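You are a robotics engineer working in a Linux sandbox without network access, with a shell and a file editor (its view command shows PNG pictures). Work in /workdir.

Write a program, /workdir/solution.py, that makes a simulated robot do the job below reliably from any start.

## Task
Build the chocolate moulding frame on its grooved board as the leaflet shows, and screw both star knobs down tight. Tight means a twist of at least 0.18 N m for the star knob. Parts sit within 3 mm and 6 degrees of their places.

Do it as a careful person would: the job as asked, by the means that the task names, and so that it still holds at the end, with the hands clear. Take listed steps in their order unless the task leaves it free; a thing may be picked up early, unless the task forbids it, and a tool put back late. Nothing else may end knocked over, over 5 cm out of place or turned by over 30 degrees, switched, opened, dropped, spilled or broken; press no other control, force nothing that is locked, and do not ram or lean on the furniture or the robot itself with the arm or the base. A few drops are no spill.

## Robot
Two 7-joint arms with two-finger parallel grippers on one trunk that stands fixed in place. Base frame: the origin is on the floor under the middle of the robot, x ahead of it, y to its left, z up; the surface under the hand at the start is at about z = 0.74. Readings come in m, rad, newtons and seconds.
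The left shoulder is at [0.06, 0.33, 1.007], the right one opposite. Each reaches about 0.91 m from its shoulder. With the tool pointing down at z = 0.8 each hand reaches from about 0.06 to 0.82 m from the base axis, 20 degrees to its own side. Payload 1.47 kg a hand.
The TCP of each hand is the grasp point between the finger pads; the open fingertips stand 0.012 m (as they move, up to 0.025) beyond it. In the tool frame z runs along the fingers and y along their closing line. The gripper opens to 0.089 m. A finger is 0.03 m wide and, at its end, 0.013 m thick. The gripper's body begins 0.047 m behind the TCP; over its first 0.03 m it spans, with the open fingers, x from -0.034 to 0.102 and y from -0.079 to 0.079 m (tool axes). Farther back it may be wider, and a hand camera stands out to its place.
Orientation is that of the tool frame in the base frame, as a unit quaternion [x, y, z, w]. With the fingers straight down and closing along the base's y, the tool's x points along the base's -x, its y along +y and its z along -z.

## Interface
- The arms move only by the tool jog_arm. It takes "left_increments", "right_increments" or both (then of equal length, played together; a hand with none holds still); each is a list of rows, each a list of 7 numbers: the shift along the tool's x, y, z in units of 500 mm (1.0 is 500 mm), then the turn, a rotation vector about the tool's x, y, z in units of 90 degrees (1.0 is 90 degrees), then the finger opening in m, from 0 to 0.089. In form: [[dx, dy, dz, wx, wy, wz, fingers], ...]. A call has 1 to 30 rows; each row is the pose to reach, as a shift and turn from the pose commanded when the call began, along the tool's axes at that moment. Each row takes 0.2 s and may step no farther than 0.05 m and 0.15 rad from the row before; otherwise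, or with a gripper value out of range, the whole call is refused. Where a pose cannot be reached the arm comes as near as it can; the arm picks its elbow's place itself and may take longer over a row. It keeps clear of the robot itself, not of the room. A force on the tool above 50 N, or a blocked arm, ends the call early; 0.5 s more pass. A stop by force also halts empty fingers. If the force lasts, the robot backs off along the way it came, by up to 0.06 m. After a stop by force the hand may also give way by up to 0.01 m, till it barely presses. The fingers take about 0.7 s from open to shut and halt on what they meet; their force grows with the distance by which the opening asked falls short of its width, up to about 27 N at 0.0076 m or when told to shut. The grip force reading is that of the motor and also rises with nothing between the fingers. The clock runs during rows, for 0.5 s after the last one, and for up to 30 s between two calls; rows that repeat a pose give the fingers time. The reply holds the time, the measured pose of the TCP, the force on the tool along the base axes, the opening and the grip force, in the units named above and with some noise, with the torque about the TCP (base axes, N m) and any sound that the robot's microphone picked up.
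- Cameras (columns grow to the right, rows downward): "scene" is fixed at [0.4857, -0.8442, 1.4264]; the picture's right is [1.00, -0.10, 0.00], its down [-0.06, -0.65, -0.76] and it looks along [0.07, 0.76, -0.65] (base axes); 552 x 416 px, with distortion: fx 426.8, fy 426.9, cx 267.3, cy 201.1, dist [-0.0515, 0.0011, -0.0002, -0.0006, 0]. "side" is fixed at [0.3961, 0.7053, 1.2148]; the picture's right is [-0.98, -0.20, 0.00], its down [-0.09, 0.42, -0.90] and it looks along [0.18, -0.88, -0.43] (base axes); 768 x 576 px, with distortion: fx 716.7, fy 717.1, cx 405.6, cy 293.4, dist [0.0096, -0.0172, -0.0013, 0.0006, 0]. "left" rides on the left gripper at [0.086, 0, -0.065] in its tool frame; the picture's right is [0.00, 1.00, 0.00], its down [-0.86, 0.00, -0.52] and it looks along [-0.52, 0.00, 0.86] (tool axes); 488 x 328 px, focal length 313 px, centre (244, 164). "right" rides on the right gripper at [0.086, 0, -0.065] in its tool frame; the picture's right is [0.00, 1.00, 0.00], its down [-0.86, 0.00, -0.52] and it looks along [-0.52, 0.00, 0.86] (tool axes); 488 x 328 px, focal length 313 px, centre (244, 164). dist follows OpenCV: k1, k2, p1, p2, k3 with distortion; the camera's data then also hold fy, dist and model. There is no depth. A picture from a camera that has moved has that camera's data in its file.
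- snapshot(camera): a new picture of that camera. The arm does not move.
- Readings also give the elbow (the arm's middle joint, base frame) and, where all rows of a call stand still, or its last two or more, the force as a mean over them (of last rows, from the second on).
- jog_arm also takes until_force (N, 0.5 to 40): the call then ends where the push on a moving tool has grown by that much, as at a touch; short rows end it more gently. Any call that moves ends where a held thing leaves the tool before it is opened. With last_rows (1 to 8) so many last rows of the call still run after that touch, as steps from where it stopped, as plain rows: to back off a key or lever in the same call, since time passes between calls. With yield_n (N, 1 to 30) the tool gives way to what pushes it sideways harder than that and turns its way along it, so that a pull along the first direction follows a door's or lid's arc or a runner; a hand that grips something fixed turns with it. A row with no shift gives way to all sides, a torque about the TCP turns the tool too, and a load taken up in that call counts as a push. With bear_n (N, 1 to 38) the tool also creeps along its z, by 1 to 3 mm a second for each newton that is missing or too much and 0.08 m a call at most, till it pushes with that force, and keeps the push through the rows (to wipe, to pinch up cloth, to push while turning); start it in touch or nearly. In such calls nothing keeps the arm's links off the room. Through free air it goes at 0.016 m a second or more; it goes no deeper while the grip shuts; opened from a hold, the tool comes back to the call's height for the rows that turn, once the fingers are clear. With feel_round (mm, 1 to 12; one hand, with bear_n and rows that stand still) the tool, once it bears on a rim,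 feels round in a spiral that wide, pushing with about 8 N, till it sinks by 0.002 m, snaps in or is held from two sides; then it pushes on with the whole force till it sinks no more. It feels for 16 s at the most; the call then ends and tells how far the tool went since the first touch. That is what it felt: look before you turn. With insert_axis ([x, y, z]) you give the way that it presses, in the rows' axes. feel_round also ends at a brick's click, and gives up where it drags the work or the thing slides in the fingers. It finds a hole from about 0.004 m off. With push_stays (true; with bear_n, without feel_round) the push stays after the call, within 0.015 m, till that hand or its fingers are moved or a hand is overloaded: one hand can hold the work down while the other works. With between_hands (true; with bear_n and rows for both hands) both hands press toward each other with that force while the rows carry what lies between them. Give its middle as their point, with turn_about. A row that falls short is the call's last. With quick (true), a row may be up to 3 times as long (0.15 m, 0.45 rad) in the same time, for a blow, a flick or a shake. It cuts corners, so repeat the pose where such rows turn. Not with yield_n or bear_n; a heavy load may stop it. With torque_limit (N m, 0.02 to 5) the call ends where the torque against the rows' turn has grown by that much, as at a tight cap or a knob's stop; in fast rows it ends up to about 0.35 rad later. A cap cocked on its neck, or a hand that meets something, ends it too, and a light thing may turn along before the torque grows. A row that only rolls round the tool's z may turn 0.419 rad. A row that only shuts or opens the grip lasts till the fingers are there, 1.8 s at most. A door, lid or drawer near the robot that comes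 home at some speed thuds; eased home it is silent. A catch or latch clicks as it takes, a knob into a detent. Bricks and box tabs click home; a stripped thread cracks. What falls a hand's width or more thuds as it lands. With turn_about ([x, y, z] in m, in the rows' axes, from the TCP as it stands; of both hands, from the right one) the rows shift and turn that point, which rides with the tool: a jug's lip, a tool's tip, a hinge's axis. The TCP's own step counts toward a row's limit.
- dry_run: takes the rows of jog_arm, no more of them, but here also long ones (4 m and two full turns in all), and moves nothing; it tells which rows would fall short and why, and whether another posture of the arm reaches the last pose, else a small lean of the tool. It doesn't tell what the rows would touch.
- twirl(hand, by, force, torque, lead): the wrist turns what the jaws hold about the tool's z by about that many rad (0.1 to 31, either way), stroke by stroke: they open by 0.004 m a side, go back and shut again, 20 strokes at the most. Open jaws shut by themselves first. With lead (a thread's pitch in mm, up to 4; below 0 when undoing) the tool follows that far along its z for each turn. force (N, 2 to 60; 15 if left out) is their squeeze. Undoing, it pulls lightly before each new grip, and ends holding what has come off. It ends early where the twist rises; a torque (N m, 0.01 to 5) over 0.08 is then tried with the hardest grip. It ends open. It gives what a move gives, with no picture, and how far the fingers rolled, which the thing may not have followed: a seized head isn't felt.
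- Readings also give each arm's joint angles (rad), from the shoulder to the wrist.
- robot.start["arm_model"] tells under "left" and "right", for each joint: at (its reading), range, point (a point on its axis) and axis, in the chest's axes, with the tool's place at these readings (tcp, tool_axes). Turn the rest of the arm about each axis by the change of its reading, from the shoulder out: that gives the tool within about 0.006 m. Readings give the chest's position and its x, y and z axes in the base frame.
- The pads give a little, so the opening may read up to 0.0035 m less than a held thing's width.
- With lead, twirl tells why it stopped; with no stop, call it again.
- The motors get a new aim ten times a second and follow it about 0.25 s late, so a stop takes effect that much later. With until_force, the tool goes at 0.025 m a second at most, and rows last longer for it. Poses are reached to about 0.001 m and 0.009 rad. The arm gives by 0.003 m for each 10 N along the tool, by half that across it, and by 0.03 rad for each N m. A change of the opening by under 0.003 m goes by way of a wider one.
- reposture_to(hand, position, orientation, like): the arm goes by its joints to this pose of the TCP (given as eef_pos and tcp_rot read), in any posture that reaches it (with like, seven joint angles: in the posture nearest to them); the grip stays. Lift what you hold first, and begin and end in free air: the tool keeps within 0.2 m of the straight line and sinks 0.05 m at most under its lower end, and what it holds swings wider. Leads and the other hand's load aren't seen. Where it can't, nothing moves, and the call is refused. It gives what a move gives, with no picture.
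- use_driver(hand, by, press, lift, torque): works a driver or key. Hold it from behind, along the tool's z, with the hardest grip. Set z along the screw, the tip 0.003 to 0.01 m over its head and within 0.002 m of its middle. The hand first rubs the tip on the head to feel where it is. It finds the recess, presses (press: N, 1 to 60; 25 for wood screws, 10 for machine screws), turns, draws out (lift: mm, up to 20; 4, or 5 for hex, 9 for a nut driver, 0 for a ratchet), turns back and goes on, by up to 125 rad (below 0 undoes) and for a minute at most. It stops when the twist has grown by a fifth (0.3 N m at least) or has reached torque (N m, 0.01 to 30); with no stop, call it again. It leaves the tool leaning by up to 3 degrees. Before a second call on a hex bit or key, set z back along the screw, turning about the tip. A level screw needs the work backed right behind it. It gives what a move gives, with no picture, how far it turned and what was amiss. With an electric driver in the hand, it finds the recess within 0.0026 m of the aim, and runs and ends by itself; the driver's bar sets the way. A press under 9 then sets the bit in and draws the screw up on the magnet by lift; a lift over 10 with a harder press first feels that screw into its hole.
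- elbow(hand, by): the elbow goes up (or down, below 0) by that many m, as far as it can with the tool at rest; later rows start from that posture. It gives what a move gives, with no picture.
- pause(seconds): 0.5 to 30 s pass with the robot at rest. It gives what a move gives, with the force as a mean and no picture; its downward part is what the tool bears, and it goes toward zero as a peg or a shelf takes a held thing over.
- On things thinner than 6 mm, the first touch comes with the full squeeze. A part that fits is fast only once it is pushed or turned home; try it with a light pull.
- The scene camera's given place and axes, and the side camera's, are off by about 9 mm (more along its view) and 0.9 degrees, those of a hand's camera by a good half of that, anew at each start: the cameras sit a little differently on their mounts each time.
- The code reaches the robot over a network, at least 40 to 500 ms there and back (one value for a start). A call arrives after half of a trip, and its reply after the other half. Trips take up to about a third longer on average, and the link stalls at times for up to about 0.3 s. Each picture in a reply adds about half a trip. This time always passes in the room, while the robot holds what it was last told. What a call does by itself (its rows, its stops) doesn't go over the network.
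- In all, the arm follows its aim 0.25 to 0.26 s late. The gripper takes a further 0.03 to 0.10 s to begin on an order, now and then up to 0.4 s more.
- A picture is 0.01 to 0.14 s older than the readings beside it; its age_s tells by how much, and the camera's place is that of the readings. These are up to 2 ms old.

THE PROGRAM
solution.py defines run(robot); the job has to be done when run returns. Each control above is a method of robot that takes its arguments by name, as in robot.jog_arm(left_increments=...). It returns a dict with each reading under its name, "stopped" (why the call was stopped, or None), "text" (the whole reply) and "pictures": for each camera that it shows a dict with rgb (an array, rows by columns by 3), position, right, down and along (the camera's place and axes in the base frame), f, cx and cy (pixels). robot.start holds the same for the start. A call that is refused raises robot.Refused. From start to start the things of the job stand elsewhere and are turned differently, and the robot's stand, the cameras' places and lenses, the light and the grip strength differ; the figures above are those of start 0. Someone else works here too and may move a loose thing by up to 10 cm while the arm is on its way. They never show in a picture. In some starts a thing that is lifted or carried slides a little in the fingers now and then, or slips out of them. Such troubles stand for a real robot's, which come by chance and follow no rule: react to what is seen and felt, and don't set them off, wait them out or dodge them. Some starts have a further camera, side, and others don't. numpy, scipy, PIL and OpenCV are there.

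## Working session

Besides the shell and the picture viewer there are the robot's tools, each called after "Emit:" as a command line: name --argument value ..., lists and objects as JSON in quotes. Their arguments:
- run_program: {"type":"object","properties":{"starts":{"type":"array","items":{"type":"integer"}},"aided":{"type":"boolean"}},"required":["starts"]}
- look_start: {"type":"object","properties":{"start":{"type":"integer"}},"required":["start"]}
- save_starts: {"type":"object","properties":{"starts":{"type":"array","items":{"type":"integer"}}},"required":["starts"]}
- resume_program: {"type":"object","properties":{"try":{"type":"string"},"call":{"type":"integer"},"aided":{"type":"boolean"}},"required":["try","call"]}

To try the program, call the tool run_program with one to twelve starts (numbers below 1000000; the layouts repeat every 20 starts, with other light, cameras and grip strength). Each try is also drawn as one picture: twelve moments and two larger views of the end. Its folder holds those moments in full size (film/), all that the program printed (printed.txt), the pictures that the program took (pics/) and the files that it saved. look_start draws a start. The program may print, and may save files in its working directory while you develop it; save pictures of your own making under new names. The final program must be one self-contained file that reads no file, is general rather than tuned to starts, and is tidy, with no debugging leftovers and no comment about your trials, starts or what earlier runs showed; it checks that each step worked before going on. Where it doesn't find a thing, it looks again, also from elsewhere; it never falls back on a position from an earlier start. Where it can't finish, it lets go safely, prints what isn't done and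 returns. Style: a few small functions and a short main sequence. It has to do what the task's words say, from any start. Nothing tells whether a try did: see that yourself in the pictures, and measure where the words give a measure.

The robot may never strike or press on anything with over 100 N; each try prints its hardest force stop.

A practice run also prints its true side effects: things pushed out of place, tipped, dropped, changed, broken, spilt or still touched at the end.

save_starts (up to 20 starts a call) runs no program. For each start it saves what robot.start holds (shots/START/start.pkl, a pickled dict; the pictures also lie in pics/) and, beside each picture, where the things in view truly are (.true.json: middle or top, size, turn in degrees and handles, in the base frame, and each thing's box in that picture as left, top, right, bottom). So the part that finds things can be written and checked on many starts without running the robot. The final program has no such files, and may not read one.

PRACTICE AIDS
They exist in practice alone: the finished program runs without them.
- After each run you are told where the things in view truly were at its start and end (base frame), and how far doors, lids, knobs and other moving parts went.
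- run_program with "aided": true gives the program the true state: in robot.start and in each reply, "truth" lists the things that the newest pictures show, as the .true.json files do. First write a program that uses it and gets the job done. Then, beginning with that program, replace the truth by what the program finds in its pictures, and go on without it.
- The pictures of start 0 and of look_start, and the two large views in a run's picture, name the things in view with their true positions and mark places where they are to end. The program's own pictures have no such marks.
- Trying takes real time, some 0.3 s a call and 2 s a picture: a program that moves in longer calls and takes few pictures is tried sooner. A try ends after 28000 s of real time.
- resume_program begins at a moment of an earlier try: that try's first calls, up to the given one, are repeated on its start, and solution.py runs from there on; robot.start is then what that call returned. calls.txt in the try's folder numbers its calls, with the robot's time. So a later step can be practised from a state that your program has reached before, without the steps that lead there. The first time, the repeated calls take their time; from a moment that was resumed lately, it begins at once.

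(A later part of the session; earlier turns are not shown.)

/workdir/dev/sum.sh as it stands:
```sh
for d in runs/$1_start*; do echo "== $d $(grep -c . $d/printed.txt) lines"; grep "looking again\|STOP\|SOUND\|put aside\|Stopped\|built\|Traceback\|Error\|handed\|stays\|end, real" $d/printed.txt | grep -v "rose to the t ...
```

Emit:
run_program --starts '[1,19,23,37,25,20]' --aided true

```text
start 1: the program ran to its end; ended at 1359 s after 605 calls; force stops 0; side effects: none; picture: runs/015_start1/film.png
truly, at the start (base frame, m): grooved board middle [0.543, -0.17, 0.778], turned -89.0 degrees; end slat middle [0.575, 0.225, 0.755], turned 180.0 degrees; cross slat middle [0.553, 0.023, 0.762], turned -2.0 degrees; cross slat middle [0.557, 0.183, 0.762], turned -2.0 degrees; cross slat middle [0.555, 0.103, 0.762], turned -2.0 degrees; end slat middle [0.68, 0.105, 0.755], turned 91.0 degrees; side rail middle [0.682, -0.185, 0.76], turned -90.0 degrees; dividing rail middle [0.724, -0.185, 0.76], turned -90.0 degrees; side rail middle [0.803, -0.217, 0.747], turned 89.0 degrees; clamp bar middle [0.503, -0.518, 0.75], turned -81.0 degrees; clamp bar middle [0.57, -0.424, 0.75], turned -88.0 degrees; star knob middle [0.762, -0.413, 0.752], turned -15.0 degrees; star knob middle [0.435, -0.414, 0.752], turned -71.0 degrees; cross slat holder middle [0.555, 0.103, 0.748], turned -92.0 degrees; grinding disc middle [0.497, -0.625, 0.754], turned -90.0 degrees; splash hood middle [0.647, -0.625, 0.768], turned -90.0 degrees
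truly, at the end (base frame, m): grooved board middle [0.541, -0.171, 0.778], turned -89.0 degrees; end slat middle [0.54, -0.063, 0.779], turned -179.0 degrees; cross slat middle [0.542, -0.225, 0.779], turned 1.0 degrees; cross slat middle [0.541, -0.117, 0.779], turned 1.0 degrees; cross slat middle [0.542, -0.171, 0.779], turned 1.0 degrees; end slat middle [0.543, -0.279, 0.779], turned -179.0 degrees; side rail middle [0.474, -0.172, 0.781], turned -89.0 degrees; dividing rail middle [0.541, -0.171, 0.781], turned -89.0 degrees; side rail middle [0.61, -0.17, 0.781], turned 91.0 degrees; clamp bar middle [0.544, -0.301, 0.796], turned -89.0 degrees; clamp bar middle [0.54, -0.039, 0.796], turned -90.0 degrees; star knob middle [0.543, -0.302, 0.818], turned -43.0 degrees; star knob middle [0.54, -0.04, 0.818], turned -99.0 degrees; grinding disc middle [0.497, -0.625, 0.754], turned -90.0 degrees; splash hood middle [0.647, -0.625, 0.768], turned -90.0 degrees; bridge bar middle [0.527, -0.72, 0.749], turned -90.0 degrees
ight hold [-0. -0. 25.] pitch 0.00 lean 0.00 open 44
[1163s c578 p160]   hover 0.96 err[ 0.4  0.4 -0.3] yaw60.2 tilt0.3/0.0
[1170s c582 p160]   shut gap 30.8 off [1.5 0.4 0.2]
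[1175s c586 p161]   in hand 0.87 0.87 moved [0. 0. 0.] pitch 0.0 err[-0.2 -0.3 -0.3] yaw60.3 tilt0.5/1.0
[1178s c588 p162]   in hand 0.85 0.85 moved [0. 0. 0.] pitch 0.0 err[0.3 0.2 0.1] yaw60.3 tilt0.2/1.0
[1197s c595 p162]   inserted True part at [-0.7  1.9  6.1] None
[1197s c595 p162]   twirl 25 None ['fingers rolled: 17.104'] z 846.0
[1261s c596 p162]   twirl 25 None ['fingers rolled: 15.708'] z 842.6
[1323s c597 p162]   twirl 25 the twist at the wrist rose to the torque asked for ['fingers rolled: 1.92'] z 842.5
[1356s c604 p164]   board 0.7 err[ 0.8 -0.6 -0.1] yaw-0.3 tilt0.1/0.0
[1356s c604 p164]   sits True 0.8 [ 0.7  0.4 -0.4] err[ 0.9  0.4 -0.5] yaw-59.4 tilt1.0/0.0 | seat err[ 0.3 -0.2 -0.1] yaw-46.3 tilt0.1/0.0
The frame is built and both star knobs are tight.
[1359s c605 p164] end, real 1574 cpu 70

start 19: the program ran to its end; ended at 1388 s after 545 calls; force stops 0; side effects: none; picture: runs/015_start19/film.png
truly, at the start (base frame, m): grooved board middle [0.539, -0.192, 0.778], turned -89.0 degrees; end slat middle [0.523, 0.139, 0.762], turned -5.0 degrees; cross slat middle [0.513, 0.02, 0.762], turned -5.0 degrees; cross slat middle [0.741, 0.074, 0.755], turned -72.0 degrees; cross slat middle [0.52, 0.1, 0.762], turned -5.0 degrees; end slat middle [0.516, 0.06, 0.762], turned -5.0 degrees; side rail middle [0.682, -0.185, 0.76], turned -90.0 degrees; dividing rail middle [0.8, -0.017, 0.753], turned -90.0 degrees; side rail middle [0.766, -0.185, 0.76], turned -90.0 degrees; clamp bar middle [0.573, -0.41, 0.75], turned -92.0 degrees; clamp bar middle [0.586, -0.466, 0.75], turned -93.0 degrees; star knob middle [0.546, -0.528, 0.752], turned -16.0 degrees; star knob middle [0.752, -0.436, 0.752], turned -95.0 degrees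; cross slat holder middle [0.52, 0.1, 0.748], turned -95.0 degrees; grinding disc middle [0.497, -0.625, 0.754], turned -90.0 degrees
truly, at the end (base frame, m): grooved board middle [0.537, -0.193, 0.778], turned -90.0 degrees; end slat middle [0.536, -0.086, 0.779], turned 0.0 degrees; cross slat middle [0.536, -0.248, 0.779], turned 0.0 degrees; cross slat middle [0.536, -0.14, 0.779], turned 180.0 degrees; cross slat middle [0.536, -0.194, 0.779], turned 0.0 degrees; end slat middle [0.537, -0.302, 0.779], turned 0.0 degrees; side rail middle [0.469, -0.194, 0.781], turned -90.0 degrees; dividing rail middle [0.536, -0.194, 0.781], turned -90.0 degrees; side rail middle [0.604, -0.194, 0.781], turned -90.0 degrees; clamp bar middle [0.535, -0.062, 0.796], turned -90.0 degrees; clamp bar middle [0.538, -0.325, 0.796], turned -90.0 degrees; star knob middle [0.537, -0.324, 0.818], turned -58.0 degrees; star knob middle [0.536, -0.062, 0.818], turned -161.0 degrees; grinding disc middle [0.497, -0.625, 0.754], turned -90.0 degrees; splash hood middle [0.647, -0.625, 0.768], turned -90.0 degrees; bridge bar middle [0.527, -0.72, 0.749], turned -90.0 degrees
old [-0. -0. 25.] pitch 0.00 lean 0.00 open 44
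[1175s c518 p136]   hover 0.94 err[-0.1 -0.  -0.3] yaw0.3 tilt3.3/0.0
[1182s c521 p136]   shut gap 31.0 off [-1.2  1.3 -2. ]
[1188s c525 p137]   in hand 0.93 0.93 moved [0. 0. 0.] pitch 0.0 err[-0.6 -0.   0.6] yaw0.0 tilt0.1/3.0
[1191s c527 p138]   in hand 0.92 0.92 moved [0. 0. 0.] pitch 0.0 err[-0.1  0.1  0.1] yaw-0.5 tilt0.0/3.0
[1224s c535 p138]   inserted True part at [-0.1  2.4  4.4] None
[1224s c535 p138]   twirl 25 None ['fingers rolled: 17.802'] z 847.9
[1288s c536 p138]   twirl 25 None ['fingers rolled: 15.708'] z 844.7
[1350s c537 p138]   twirl 25 the twist at the wrist rose to the torque asked for ['fingers rolled: 1.501'] z 844.7
[1385s c544 p140]   board 0.69 err[-0.6  0.5 -0. ] yaw0.3 tilt0.1/0.0
[1385s c544 p140]   sits True 0.76 [ 0.7  0.4 -0.9] err[-0.4 -0.1 -0.9] yaw-59.8 tilt2.1/0.0 | seat err[-1.1 -0.2 -0. ] yaw-31.7 tilt0.1/0.0
The frame is built and both star knobs are tight.
[1388s c545 p140] end, real 1588 cpu 52

start 23: the program ran to its end; ended at 1458 s after 735 calls; force stops 0; side effects: none; picture: runs/015_start23/film.png
truly, at the start (base frame, m): grooved board middle [0.497, -0.054, 0.778], turned -91.0 degrees; end slat middle [0.501, 0.275, 0.762], turned 5.0 degrees; cross slat middle [0.513, 0.156, 0.762], turned 5.0 degrees; cross slat middle [0.498, 0.315, 0.762], turned 5.0 degrees; cross slat middle [0.711, 0.25, 0.755], turned -78.0 degrees; end slat middle [0.509, 0.196, 0.762], turned 5.0 degrees; side rail middle [0.648, -0.028, 0.76], turned -85.0 degrees; dividing rail middle [0.714, -0.211, 0.755], turned 90.0 degrees; side rail middle [0.732, -0.02, 0.76], turned -85.0 degrees; clamp bar middle [0.468, -0.242, 0.75], turned -90.0 degrees; clamp bar middle [0.511, -0.296, 0.75], turned -91.0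 degrees; star knob middle [0.458, -0.351, 0.752], turned 50.0 degrees; star knob middle [0.632, -0.368, 0.752], turned -21.0 degrees; cross slat holder middle [0.505, 0.235, 0.748], turned -85.0 degrees; grinding disc middle [0.447, -0.475, 0.754], turned -90.0 degrees; splash hood middle [0.597, -0.475, 0.768], turned -90.0 degrees
truly, at the end (base frame, m): grooved board middle [0.496, -0.055, 0.778], turned -91.0 degrees; end slat middle [0.498, 0.053, 0.779], turned -1.0 degrees; cross slat middle [0.496, -0.109, 0.779], turned -1.0 degrees; cross slat middle [0.496, -0.055, 0.779], turned -1.0 degrees; cross slat middle [0.497, -0.001, 0.779], turned -1.0 degrees; end slat middle [0.495, -0.163, 0.779], turned -1.0 degrees; side rail middle [0.429, -0.054, 0.781], turned -91.0 degrees; dividing rail middle [0.496, -0.054, 0.781], turned 89.0 degrees; side rail middle [0.564, -0.055, 0.781], turned -91.0 degrees; clamp bar middle [0.498, 0.077, 0.796], turned -91.0 degrees; clamp bar middle [0.495, -0.185, 0.796], turned -91.0 degrees; star knob middle [0.498, 0.076, 0.818], turned 23.0 degrees; star knob middle [0.668, -0.17, 0.752], turned 126.0 degrees; splash hood middle [0.597, -0.475, 0.768], turned -90.0 degrees; grinding disc middle [0.447, -0.475, 0.754], turned -90.0 degrees; bridge bar middle [0.477, -0.57, 0.749], turned -90.0 degrees
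0.0 | seat err[ 0.2  1.5 -0.3] yaw0.3 tilt0.0/0.0
[1391s c703 p195] survey board 0.7 err[ 0.  -0.5 -0.3] yaw0.3 tilt0.0/0.0 [array([-4.6,  2.4, -2.1,  4.4, -2.6, 16.8]), array([ 7.9,  5.2, -1.9,  6.7,  4.4, -1.3])]
      star knob 0.97 [ 500 -267  752]; star knob 0.53 [ 681 -629  776] LYING
[1409s c711 p197] inspect star knob 0.91 err[-0.2  0.3 -0.7] yaw60.1 tilt0.3/0.0
[1409s c711 p197]   grip right hold [-0. -0. 25.] pitch 0.00 lean 0.00 open 44
[1421s c716 p198]   hover 0.96 err[-0.5 -0.6 -0.8] yaw60.1 tilt0.3/0.0
[1428s c720 p198]   shut gap 30.7 off [-0.1  0.9  0.3]
[1434s c724 p199]   in hand 0.86 0.86 moved [0. 0. 0.] pitch 0.0 err[ 0.1 -0.6 -0.4] yaw60.0 tilt0.2/0.0
[1437s c726 p200]   in hand 0.38 0.52 moved [0. 0. 0.] pitch 0.0 err[ 0.7 -0.  -0.9] yaw60.1 tilt0.4/1.0
the right hand met something on its way; looking again
Stopped: the tries are used up. Not done: star knob, star knob
[1454s c733 p200]   put aside [ 668.  -170.1  751.4]
[1458s c735 p200] end, real 1640 cpu 65

start 37: the program ran to its end; ended at 1094 s after 421 calls; force stops 0; side effects: none; picture: runs/015_start37/film.png
truly, at the start (base frame, m): grooved board middle [0.564, -0.168, 0.778], turned -90.0 degrees; end slat middle [0.657, 0.166, 0.762], turned -5.0 degrees; cross slat middle [0.646, 0.046, 0.762], turned -5.0 degrees; cross slat middle [0.66, 0.206, 0.762], turned -5.0 degrees; cross slat middle [0.653, 0.126, 0.762], turned -5.0 degrees; end slat middle [0.65, 0.086, 0.762], turned -5.0 degrees; side rail middle [0.748, -0.158, 0.76], turned -89.0 degrees; dividing rail middle [0.79, -0.157, 0.76], turned -89.0 degrees; side rail middle [0.832, -0.156, 0.76], turned -89.0 degrees; clamp bar middle [0.612, -0.433, 0.75], turned 98.0 degrees; clamp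 bar middle [0.799, -0.516, 0.75], turned 95.0 degrees; star knob middle [0.708, -0.345, 0.752], turned 60.0 degrees; star knob middle [0.553, -0.541, 0.752], turned -167.0 degrees; grinding disc middle [0.547, -0.625, 0.754], turned -90.0 degrees; splash hood middle [0.697, -0.625, 0.768], turned -90.0 degrees; bridge bar middle [0.577, -0.72, 0.749], turned -90.0 degrees
truly, at the end (base frame, m): grooved board middle [0.559, -0.17, 0.778], turned -89.0 degrees; end slat middle [0.556, -0.062, 0.779], turned 2.0 degrees; cross slat middle [0.56, -0.224, 0.779], turned 2.0 degrees; cross slat middle [0.557, -0.116, 0.779], turned 1.0 degrees; cross slat middle [0.559, -0.17, 0.779], turned 1.0 degrees; end slat middle [0.562, -0.278, 0.779], turned 1.0 degrees; side rail middle [0.491, -0.172, 0.781], turned -88.0 degrees; dividing rail middle [0.558, -0.171, 0.781], turned -88.0 degrees; side rail middle [0.626, -0.168, 0.781], turned -88.0 degrees; clamp bar middle [0.556, -0.039, 0.796], turned 92.0 degrees; clamp bar middle [0.563, -0.301, 0.796], turned 92.0 degrees; star knob middle [0.555, -0.039, 0.818], turned 24.0 degrees; star knob middle [0.562, -0.301, 0.818], turned -128.0 degrees; grinding disc middle [0.547, -0.625, 0.754], turned -90.0 degrees; splash hood middle [0.697, -0.625, 0.768], turned -90.0 degrees; bridge bar middle [0.577, -0.72, 0.749], turned -90.0 degrees
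   grip right hold [-0.  0. 25.] pitch 0.00 lean 0.00 open 44
[892s c392 p100]   hover 0.94 err[ 0.3  0.1 -0.1] yaw0.1 tilt1.4/0.0
[900s c397 p100]   shut gap 31.0 off [ 0.3  1.6 -0.5]
[907s c401 p101]   in hand 0.89 0.89 moved [0. 0. 0.] pitch 0.0 err[ 0.3  0.7 -0.4] yaw-0.0 tilt0.4/1.0
[911s c403 p102]   in hand 0.87 0.87 moved [0. 0. 0.] pitch 0.0 err[0.  0.8 0.2] yaw-0.7 tilt0.3/1.0
[933s c411 p102]   inserted True part at [0.6 2.2 5.6] None
[933s c411 p102]   twirl 25 None ['fingers rolled: 17.802'] z 846.5
[997s c412 p102]   twirl 25 None ['fingers rolled: 15.708'] z 844.2
[1060s c413 p102]   twirl 25 the twist at the wrist rose to the torque asked for ['fingers rolled: 0.716'] z 844.0
[1091s c420 p104]   board 0.7 err[-0.2  0.8 -0.1] yaw0.6 tilt0.2/0.0
[1091s c420 p104]   sits True 0.84 [ 0.6  0.4 -0.9] err[ 0.1  0.3 -0.8] yaw60.4 tilt2.8/0.0 | seat err[-0.5 -0.1  0.1] yaw39.6 tilt0.2/0.0
The frame is built and both star knobs are tight.
[1094s c421 p104] end, real 1312 cpu 35

start 25: the program ran to its end; ended at 1188 s after 475 calls; force stops 0; side effects: none; picture: runs/015_start25/film.png
truly, at the start (base frame, m): grooved board middle [0.585, -0.091, 0.778], turned -94.0 degrees; end slat middle [0.58, 0.247, 0.762], turned 0.0 degrees; cross slat middle [0.581, 0.127, 0.762], turned 0.0 degrees; cross slat middle [0.58, 0.287, 0.762], turned 0.0 degrees; cross slat middle [0.58, 0.207, 0.762], turned 0.0 degrees; end slat middle [0.76, 0.185, 0.755], turned -99.0 degrees; side rail middle [0.74, -0.093, 0.76], turned -87.0 degrees; dividing rail middle [0.782, -0.091, 0.76], turned -87.0 degrees; side rail middle [0.854, 0.059, 0.753], turned -80.0 degrees; clamp bar middle [0.582, -0.291, 0.75], turned -90.0 degrees; clamp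 bar middle [0.56, -0.396, 0.75], turned -55.0 degrees; star knob middle [0.748, -0.387, 0.752], turned -82.0 degrees; star knob middle [0.782, -0.285, 0.752], turned 98.0 degrees; cross slat holder middle [0.58, 0.207, 0.748], turned -90.0 degrees; grinding disc middle [0.547, -0.525, 0.754], turned -90.0 degrees; splash hood middle [0.697, -0.525, 0.768], turned -90.0 degrees
truly, at the end (base frame, m): grooved board middle [0.584, -0.091, 0.778], turned -93.0 degrees; end slat middle [0.59, 0.017, 0.779], turned -3.0 degrees; cross slat middle [0.581, -0.145, 0.779], turned -3.0 degrees; cross slat middle [0.587, -0.037, 0.779], turned -3.0 degrees; cross slat middle [0.584, -0.091, 0.779], turned -3.0 degrees; end slat middle [0.578, -0.199, 0.779], turned -3.0 degrees; side rail middle [0.516, -0.087, 0.781], turned -93.0 degrees; dividing rail middle [0.584, -0.092, 0.781], turned -93.0 degrees; side rail middle [0.651, -0.096, 0.781], turned -93.0 degrees; clamp bar middle [0.591, 0.041, 0.796], turned -93.0 degrees; clamp bar middle [0.576, -0.222, 0.796], turned -93.0 degrees; star knob middle [0.577, -0.222, 0.818], turned -110.0 degrees; star knob middle [0.591, 0.04, 0.818], turned 78.0 degrees; grinding disc middle [0.547, -0.525, 0.754], turned -90.0 degrees; splash hood middle [0.697, -0.525, 0.768], turned -90.0 degrees; bridge bar middle [0.577, -0.62, 0.749], turned -90.0 degrees
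d [-0.  0. 25.] pitch 0.00 lean 0.00 open 44
[983s c448 p115]   hover 0.95 err[ 0.8 -0.2 -1. ] yaw-60.3 tilt0.6/0.0
[989s c451 p115]   shut gap 30.7 off [-1.2 -0.1 -1.2]
[994s c455 p116]   in hand 0.62 0.93 moved [0.6 0.  2.5] pitch 5.4 err[-0.1 -0.8 -0.1] yaw-60.2 tilt5.3/1.0
[997s c457 p117]   in hand 0.91 0.91 moved [0. 0. 0.] pitch 0.0 err[-0.6 -0.   0.8] yaw-60.3 tilt0.2/6.0
[1027s c465 p117]   inserted True part at [ 0.6 -0.9  5.1] None
[1027s c465 p117]   twirl 25 None ['fingers rolled: 17.453'] z 848.5
[1091s c466 p117]   twirl 25 None ['fingers rolled: 15.708'] z 846.4
[1153s c467 p117]   twirl 25 the twist at the wrist rose to the torque asked for ['fingers rolled: 1.501'] z 846.1
[1186s c474 p119]   board 0.69 err[ 0.1  0.5 -0.5] yaw-0.1 tilt0.0/0.0
[1186s c474 p119]   sits True 0.78 [ 0.5  0.  -0.3] err[ 0.1  0.7 -0.8] yaw0.9 tilt0.5/0.0 | seat err[-0.2  0.6 -0.5] yaw16.9 tilt0.0/0.0
The frame is built and both star knobs are tight.
[1188s c475 p119] end, real 1396 cpu 51

start 20: the program ran to its end; ended at 1059 s after 425 calls; force stops 0; side effects: none; picture: runs/015_start20/film.png
truly, at the start (base frame, m): grooved board middle [0.543, -0.149, 0.778], turned -93.0 degrees; end slat middle [0.534, 0.203, 0.762], turned -6.0 degrees; cross slat middle [0.725, 0.149, 0.755], turned -85.0 degrees; cross slat middle [0.539, 0.243, 0.762], turned -6.0 degrees; cross slat middle [0.53, 0.163, 0.762], turned -6.0 degrees; end slat middle [0.525, 0.124, 0.762], turned -6.0 degrees; side rail middle [0.717, -0.161, 0.76], turned -96.0 degrees; dividing rail middle [0.759, -0.165, 0.76], turned -96.0 degrees; side rail middle [0.8, -0.169, 0.76], turned -96.0 degrees; clamp bar middle [0.516, -0.341, 0.75], turned -89.0 degrees;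 clamp bar middle [0.518, -0.392, 0.75], turned -92.0 degrees; star knob middle [0.637, -0.372, 0.752], turned -86.0 degrees; star knob middle [0.517, -0.466, 0.752], turned 148.0 degrees; cross slat holder middle [0.53, 0.163, 0.748], turned -96.0 degrees; grinding disc middle [0.497, -0.575, 0.754], turned -90.0 degrees; splash hood middle [0.647, -0.575, 0.768], turned -90.0 degrees
truly, at the end (base frame, m): grooved board middle [0.54, -0.15, 0.778], turned -94.0 degrees; end slat middle [0.549, -0.043, 0.779], turned -4.0 degrees; cross slat middle [0.54, -0.15, 0.779], turned -4.0 degrees; cross slat middle [0.545, -0.097, 0.779], turned -4.0 degrees; cross slat middle [0.536, -0.204, 0.779], turned -4.0 degrees; end slat middle [0.532, -0.258, 0.779], turned -4.0 degrees; side rail middle [0.473, -0.145, 0.781], turned -94.0 degrees; dividing rail middle [0.541, -0.15, 0.781], turned -94.0 degrees; side rail middle [0.608, -0.156, 0.781], turned -94.0 degrees; clamp bar middle [0.551, -0.019, 0.796], turned -94.0 degrees; clamp bar middle [0.531, -0.281, 0.796], turned -95.0 degrees; star knob middle [0.55, -0.019, 0.818], turned -116.0 degrees; star knob middle [0.531, -0.281, 0.818], turned 135.0 degrees; grinding disc middle [0.497, -0.575, 0.754], turned -90.0 degrees; splash hood middle [0.647, -0.575, 0.768], turned -90.0 degrees; bridge bar middle [0.527, -0.67, 0.749], turned -90.0 degrees
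right hold [-0.  0. 25.] pitch 0.00 lean 0.00 open 44
[855s c399 p100]   hover 0.95 err[ 0.1  0.3 -0.6] yaw59.9 tilt0.8/0.0
[861s c402 p100]   shut gap 30.8 off [-0.9 -0.2 -1.3]
[866s c406 p101]   in hand 0.83 0.85 moved [0. 0. 0.] pitch 0.0 err[ 0.6 -0.  -0.8] yaw59.9 tilt0.2/1.0
[870s c408 p102]   in hand 0.85 0.87 moved [0. 0. 0.] pitch 0.0 err[ 0.2  0.1 -0.6] yaw59.8 tilt0.3/1.0
[898s c415 p102]   inserted True part at [-0.5  4.4  5.4] None
[898s c415 p102]   twirl 25 None ['fingers rolled: 16.93'] z 846.8
[961s c416 p102]   twirl 25 None ['fingers rolled: 15.708'] z 842.9
[1023s c417 p102]   twirl 25 the twist at the wrist rose to the torque asked for ['fingers rolled: 1.92'] z 842.1
[1056s c424 p104]   board 0.69 err[ 0.1 -0.3 -0.3] yaw-0.3 tilt0.2/0.0
[1056s c424 p104]   sits True 0.83 [ 0.7  0.4 -3.1] err[ 1.2  0.4 -3.3] yaw-7.2 tilt5.3/0.0 | seat err[-0.1  0.7 -0.2] yaw-49.3 tilt0.2/0.0
The frame is built and both star knobs are tight.
[1059s c425 p104] end, real 1284 cpu 34
```

```bash
cd /workdir && bash dev/sum.sh 015 110; n=$(grep -n "inspect star knob" runs/015_start23/printed.txt | head -1 | cut -d: -f1); tail -n +$n runs/015_start23/printed.txt | grep -v "  board 0\|unfold\|survey board" | cut -c1-150 | head -56
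```

```text
== runs/015_start1 165 lines
the end slat is not home in its place; looking again
[592s c330 p91] STOP stopped in row 4 (right hand): the held thing left the tool; the commanded pose is now th
the side rail slipped out of the fingers; looking again
[698s c394 p111]   handed over to left [1.435, -0.101, -0.595, 2.025, -0.058, 1.194, -2.278]
the clamp bar has been moved; looking again
The frame is built and both star knobs are tight.
[1359s c605 p164] end, real 1574 cpu 70
== runs/015_start19 144 lines
[578s c285 p72] STOP stopped in row 7 (right hand): the held thing left the tool; the commanded pose is now th
the side rail slipped out of the fingers; looking again
the fingers didn't get hold of the clamp bar; looking again
The frame is built and both star knobs are tight.
[1388s c545 p140] end, real 1588 cpu 52
== runs/015_start20 123 lines
The frame is built and both star knobs are tight.
[1059s c425 p104] end, real 1284 cpu 34
== runs/015_start23 187 lines
[860s c394 p95] STOP it turns too hard, or the strokes slip, at about 0.28 N m
the star knob didn't come tight; looking again
the star knob sits askew in the fingers; looking again
[983s c462 p116]   put aside [ 660.9 -186.6  752.2]
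the right hand met something on its way; looking again
[1096s c529 p137]   put aside [ 498.9 -279.5  751.5]
the right hand met something on its way; looking again
[1208s c597 p158]   put aside [ 671.6 -170.5  751.8]
the right hand met something on its way; looking again
[1329s c664 p179]   put aside [ 499.1 -268.6  752. ]
the right hand met something on its way; looking again
Stopped: the tries are used up. Not done: star knob, star knob
[1454s c733 p200]   put aside [ 668.  -170.1  751.4]
[1458s c735 p200] end, real 1640 cpu 65
== runs/015_start25 134 lines
the end slat has been moved; looking again
The frame is built and both star knobs are tight.
[1188s c475 p119] end, real 1396 cpu 51
== runs/015_start37 120 lines
The frame is built and both star knobs are tight.
[1094s c421 p104] end, real 1312 cpu 35
[657s c369 p92] inspect star knob 0.95 err[ 0.2 -0.4 -0.4] yaw-59.3 tilt3.3/0.0
[657s c369 p92]   grip right hold [-0. -0. 25.] pitch 0.00 lean 0.00 open 44
[663s c373 p93]   hover 0.96 err[ 0.4 -0.  -0.4] yaw-59.3 tilt3.3/0.0
[670s c377 p93]   shut gap 31.0 off [-0.3 -0.2 -0.1]
[677s c381 p94]   in hand 0.68 0.84 moved [ 0.1  0.  -0.8] pitch 4.8 err[ 0.2 -0.1 -0.6] yaw-59.8 tilt4.8/3.0
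[680s c383 p95]   in hand 0.83 0.91 moved [0. 0. 0.] pitch -0.0 err[-0.6 -0.6  0.4] yaw-58.9 tilt0.3/7.0
[710s c391 p95]   inserted True part at [-1.4  0.6  2.3] None
[710s c391 p95]   twirl 25 None ['fingers rolled: 16.93'] z 841.4
[772s c392 p95]   twirl 25 None ['fingers rolled: 15.708'] z 839.1
[835s c393 p95]   twirl 25 it turns too hard, or the strokes slip, at about 0.28 N m ['fingers rolled: 1.379', 'stopped: it turns too hard, or the str
[860s c394 p95] STOP it turns too hard, or the strokes slip, at about 0.28 N m
the star knob didn't come tight; looking again
[915s c430 p109]   sits True 0.63 [-0.1 -0.3  0.1] err[-0.2 -0.2 -0.4] yaw0.2 tilt0.1/0.0 | seat err[-0.2  0.1 -0.5] yaw0.3 tilt0.1/0.0
[925s c435 p111]   sits True 0.85 [ 0.2 -1.5 -0.2] err[ 0.3 -0.5 -0.2] yaw0.3 tilt0.3/0.0 | seat err[ 0.1  1.1 -0. ] yaw0.3 tilt0.1/0.0
      star knob 0.97 [ 633 -367  751]; star knob 0.52 [ 682 -617  781]
[943s c443 p113] inspect star knob 0.82 err[0.  0.1 0. ] yaw59.8 tilt1.2/0.0
[943s c443 p113]   grip right hold [-0. -0. 25.] pitch 0.00 lean 0.00 open 44
[953s c447 p114]   hover 0.96 err[ 0.3 -0.3 -0.1] yaw59.9 tilt1.2/0.0
[959s c450 p114]   shut gap 30.7 off [-0.8 -0.1  0.7]
[965s c454 p115]   in hand 0.88 0.88 moved [0. 0. 0.] pitch 0.0 err[0.5 0.2 0.1] yaw60.1 tilt0.3/2.0
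[968s c456 p116]   in hand 0.29 0.39 moved [0. 0. 0.] pitch 0.0 err[-0.2  0.5 -0.3] yaw60.1 tilt0.1/1.0
the star knob sits askew in the fingers; looking again
[983s c462 p116]   put aside [ 660.9 -186.6  752.2]
[1033s c496 p130]   sits True 0.64 [-0.2 -0.1 -0.3] err[-0.2 -0.3 -0.7] yaw0.2 tilt0.3/0.0 | seat err[ 0.  -0.2 -0.4] yaw0.3 tilt0.1/0.0
[1043s c501 p132]   sits True 0.85 [ 0.1 -1.7 -0.2] err[ 0.1 -0.5 -0.3] yaw0.3 tilt0.9/0.0 | seat err[-0.   1.2 -0. ] yaw0.3 tilt0.1/0.0
      star knob 0.97 [ 661 -187  753]; star knob 0.64 [ 675 -628  780] LYING
[1056s c508 p134] inspect star knob 0.91 err[ 0.3 -0.1 -0.5] yaw-59.7 tilt1.1/0.0
[1056s c508 p134]   grip right hold [ 0. -0. 25.] pitch 0.00 lean 0.00 open 44
[1064s c512 p135]   hover 0.96 err[ 0.1 -0.5 -0.7] yaw-59.8 tilt1.1/0.0
[1071s c516 p135]   shut gap 31.0 off [-0.5 -0.5 -0.8]
[1077s c520 p136]   in hand 0.57 0.93 moved [-0.1  0.   4.1] pitch 1.2 err[ 0.1  0.  -0.1] yaw-59.7 tilt1.4/0.0
[1080s c522 p137]   in hand 0.38 0.39 moved [0. 0. 0.] pitch 0.0 err[ 0.1 -0.  -0.8] yaw-59.6 tilt0.2/1.0
the right hand met something on its way; looking again
[1096s c529 p137]   put aside [ 498.9 -279.5  751.5]
[1145s c563 p151]   sits True 0.63 [-0.2 -0.3  0.1] err[-0.1 -0.4 -0.4] yaw0.2 tilt0.1/0.0 | seat err[ 0.1 -0.1 -0.5] yaw0.3 tilt0.0/0.0
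[1156s c568 p153]   sits True 0.87 [ 0.1 -1.8 -0.2] err[ 0.1 -0.3 -0.5] yaw0.2 tilt0.5/0.0 | seat err[ 0.   1.4 -0.3] yaw0.3 tilt0.0/0.0
      star knob 0.97 [ 499 -279  751]; star knob 0.53 [ 679 -614  786] LYING
[1168s c575 p155] inspect star knob 0.91 err[0.3 0.2 0.1] yaw0.7 tilt0.3/0.0
[1168s c575 p155]   grip right hold [-0. -0. 25.] pitch 0.00 lean 0.00 open 44
[1175s c579 p156]   hover 0.96 err[ 0.2  0.  -0.1] yaw0.7 tilt0.3/0.0
[1183s c584 p156]   shut gap 30.9 off [0.1 0.6 0.7]
[1189s c588 p157]   in hand 0.83 0.83 moved [0. 0. 0.] pitch 0.0 err[ 0.3 -0.3 -0. ] yaw-0.4 tilt0.1/1.0
[1192s c590 p158]   in hand 0.36 0.45 moved [0. 0. 0.] pitch 0.0 err[ 0.2 -0.3 -0.3] yaw0.0 tilt0.1/1.0
the right hand met something on its way; looking again
[1208s c597 p158]   put aside [ 671.6 -170.5  751.8]
[1256s c631 p172]   sits True 0.64 [-0.3 -0.4  0.2] err[-0.3 -0.4 -0.1] yaw0.2 tilt0.1/0.0 | seat err[ 0.   0.1 -0.3] yaw0.3 tilt0.0/0.0
[1267s c636 p174]   sits True 0.86 [ 0.2 -1.9 -0.1] err[ 0.3 -0.7 -0.5] yaw0.2 tilt0.8/0.0 | seat err[ 0.1  1.2 -0.4] yaw0.3 tilt0.0/0.0
      star knob 0.97 [ 672 -170  752]; star knob 0.54 [ 679 -618  782]
[1283s c643 p176] inspect star knob 0.87 err[-0.4  0.3  0.1] yaw59.5 tilt1.3/0.0
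[1283s c643 p176]   grip right hold [-0. -0. 25.] pitch 0.00 lean 0.00 open 44
[1292s c647 p177]   hover 0.96 err[-0.1  0.5 -0.1] yaw59.6 tilt1.3/0.0
[1298s c650 p177]   shut gap 30.9 off [ 0.1 -0.2 -0.6]
[1304s c654 p178]   in hand 0.91 0.91 moved [0. 0. 0.] pitch 0.0 err[0.8 0.2 0.4] yaw59.7 tilt0.3/1.0
[1307s c656 p179]   in hand 0.36 0.36 moved [0. 0. 0.] pitch 0.0 err[ 0.3  0.4 -0.2] yaw60.1 tilt0.5/1.0
the right hand met something on its way; looking again
[1329s c664 p179]   put aside [ 499.1 -268.6  752. ]
```

```bash
cd /workdir && f=runs/015_start1/printed.txt; grep -B9 -A12 "end slat is not home" $f | grep -v "  board 0\|unfold\|survey board" | cut -c1-150 | head -18; grep -B5 -A18 "side rail slipped" $f | grep -v "  board 0\|unfold\|survey board\|sits True" | cut -c1-140 | head -16; grep "^32[6-9] \|^330 " runs/015_start1/moves.txt | cut -c1-90,130-200; grep -h "inserted True" runs/015_*/printed.txt | grep -o "\[[-0-9., ]*\]$" | grep "," | tr '\n' ' '
```

```text
[104s c52 p22] inspect end slat 0.96 err[ 0.6 -0.4 -0.5] yaw0.4 tilt0.1/0.0
[104s c52 p22]   grip right hold [-28.2   0.   35.2] pitch 0.30 lean 0.00 open 27
[116s c56 p23]   hover 0.97 err[ 0.5 -0.5 -0.4] yaw0.4 tilt0.0/0.0
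[122s c60 p23]   shut gap 14.2 off [-1.4 -0.7  0.8]
[130s c64 p24]   in hand 0.61 0.93 moved [-0.4  0.   1.9] pitch 1.7 err[ 1.2 -0.3 -1.1] yaw-0.3 tilt1.7/2.0
[133s c66 p25]   in hand 0.82 0.84 moved [0. 0. 0.] pitch -0.0 err[ 1.6 -0.2 -0.5] yaw0.5 tilt0.3/1.0
[137s c69 p25]   inserted True part at [-1.   0.1  1.8] [2.0]
[149s c76 p27]   sits False 0.97 [-1.6 -0.5  1.2] err[ 0.2 -0.7 -1. ] yaw0.0 tilt1.7/1.0 | seat err[ 1.7 -0.2 -2.2] yaw-0.0 tilt0.2/1.0
the end slat is not home in its place; looking again
      side rail 0.83 [ 682 -185  760]; side rail 0.80 [ 803 -217  748] LYING; dividing rail 0.88 [ 724 -185  761]; end slat 0.95 [ 547 -278  781]; end
[213s c110 p41] inspect end slat 0.96 err[ 0.2  1.  -1.1] yaw0.0 tilt2.0/1.0
[213s c110 p41]   sits False 0.96 [-1.9 -0.8  0.6] err[ 0.2  1.  -1.1] yaw0.0 tilt2.0/1.0 | seat err[ 1.7 -0.2 -1.7] yaw-0.1 tilt0.1/1.0
[213s c110 p41]   grip right hold [-30.   0.  22.] pitch 0.00 lean 0.00 open 27
[219s c113 p42]   hover 0.88 err[ 0.2  0.9 -0.5] yaw0.1 tilt1.9/1.0
[225s c117 p42]   shut gap 14.1 off [0.1 0.3 1.3]
[228s c120 p43]   in hand 0.89 0.89 moved [0. 0. 0.] pitch 0.0 err[-0.2  0.  -0.8] yaw0.0 tilt0.6/1.0
[232s c122 p44]   in hand 0.77 0.85 moved [0. 0. 0.] pitch 0.0 err[-0.   0.2 -1.2] yaw0.0 tilt0.6/1.0
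[235s c124 p44]   inserted True part at [-0.5  0.1 -1.4] [-1.2]
[571s c318 p90] inspect side rail 0.68 err[-0. -0.  0.] yaw0.4 tilt90.4/90.0
[571s c318 p90]   grip right hold [-80.    0.   20.9] pitch 1.57 lean 0.12 open 41
[578s c321 p91]   hover 0.94 err[ 0.2  0.3 -0.3] yaw0.4 tilt90.4/90.0
[588s c328 p91]   shut gap 26.6 off [-0.7  0.8 -0.1]
[592s c330 p91] STOP stopped in row 4 (right hand): the held thing left the tool; the commanded pose is now the measured one
the side rail slipped out of the fingers; looking again
      side rail 0.85 [ 803 -221  747] LYING; clamp bar 0.94 [ 570 -424  751]; clamp bar 0.94 [ 504 -519  750]; star knob 0.97 [ 436 -414  75
[648s c368 p109] inspect side rail 0.67 err[0.9 0.1 0.2] yaw0.0 tilt91.4/90.0
[648s c368 p109]   grip right hold [-79.4  -0.   35.1] pitch 1.57 lean 0.12 open 41
[656s c371 p110]   hover 0.84 err[ 0.9  0.  -0.4] yaw0.1 tilt91.4/90.0
[663s c376 p110]   shut gap 26.6 off [-0.4  1.3 -0.2]
[672s c381 p111]   in hand 0.72 0.95 moved [-0.1  0.   0.6] pitch 2.0 err[0.3 4.1 4.3] yaw1.7 tilt44.9/46.0
[688s c390 p111]   shut gap 13.8 off [-0.3  0.9  0.4]
[698s c394 p111]   handed over to left [1.435, -0.101, -0.595, 2.025, -0.058, 1.194, -2.278]
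[706s c397 p112]   in hand 0.97 0.97 moved [0. 0. 0.] pitch 0.0 err[-0.1  0.2 -0.7] yaw-0.2 tilt0.1/1.0
[709s c399 p113]   in hand 0.94 0.94 moved [0. 0. 0.] pitch 0.0 err[-0.1  0.4 -0.2] yaw0.3 tilt0.3/0.0
326 r 2 build/advance/grasp/settle [ 796 -297  790] err 1.0 0.002 tw -4.77 st 0.635 [0.06,0.4, -0.9, 0.7] gap 39.9  
327 r 7 grasp/g/close_on/move [ 799 -296  767] err 0.9 0.005 tw -4.77 st 0.635 [0.06, 1.18-1.3, 0.5] gap 39.9 {'until_force': 6} 
328 r 4 grasp/g/close_on/grip [ 799 -296  768] err 0.3 0.001 tw -4.77 st 0.635 [0.06, 1.18 0.6, 1.6] gap 26.6  
329 r 8 build/advance/lift/move [ 796 -296  798] err 0.7 0.002 tw -4.77 st 0.633 [0.06, 1., 0.2, 0.6] gap 26.6 {'until_force': 15} 
330 r 4 hand_over/travel/go/move [ 796 -297  881] err 0.9 0.002 tw -4.77 st 0.642 [0.06, 12, 0.3, -0.4] gap 0.0  stopped in row 4 (right hand): the held thing le
[14.2, -1.2] [11.0, 10.5, -1.2] [2.8, 0.3] [19.1, 19.3, -0.7] [19.0, 20.0, -0.9] 
```

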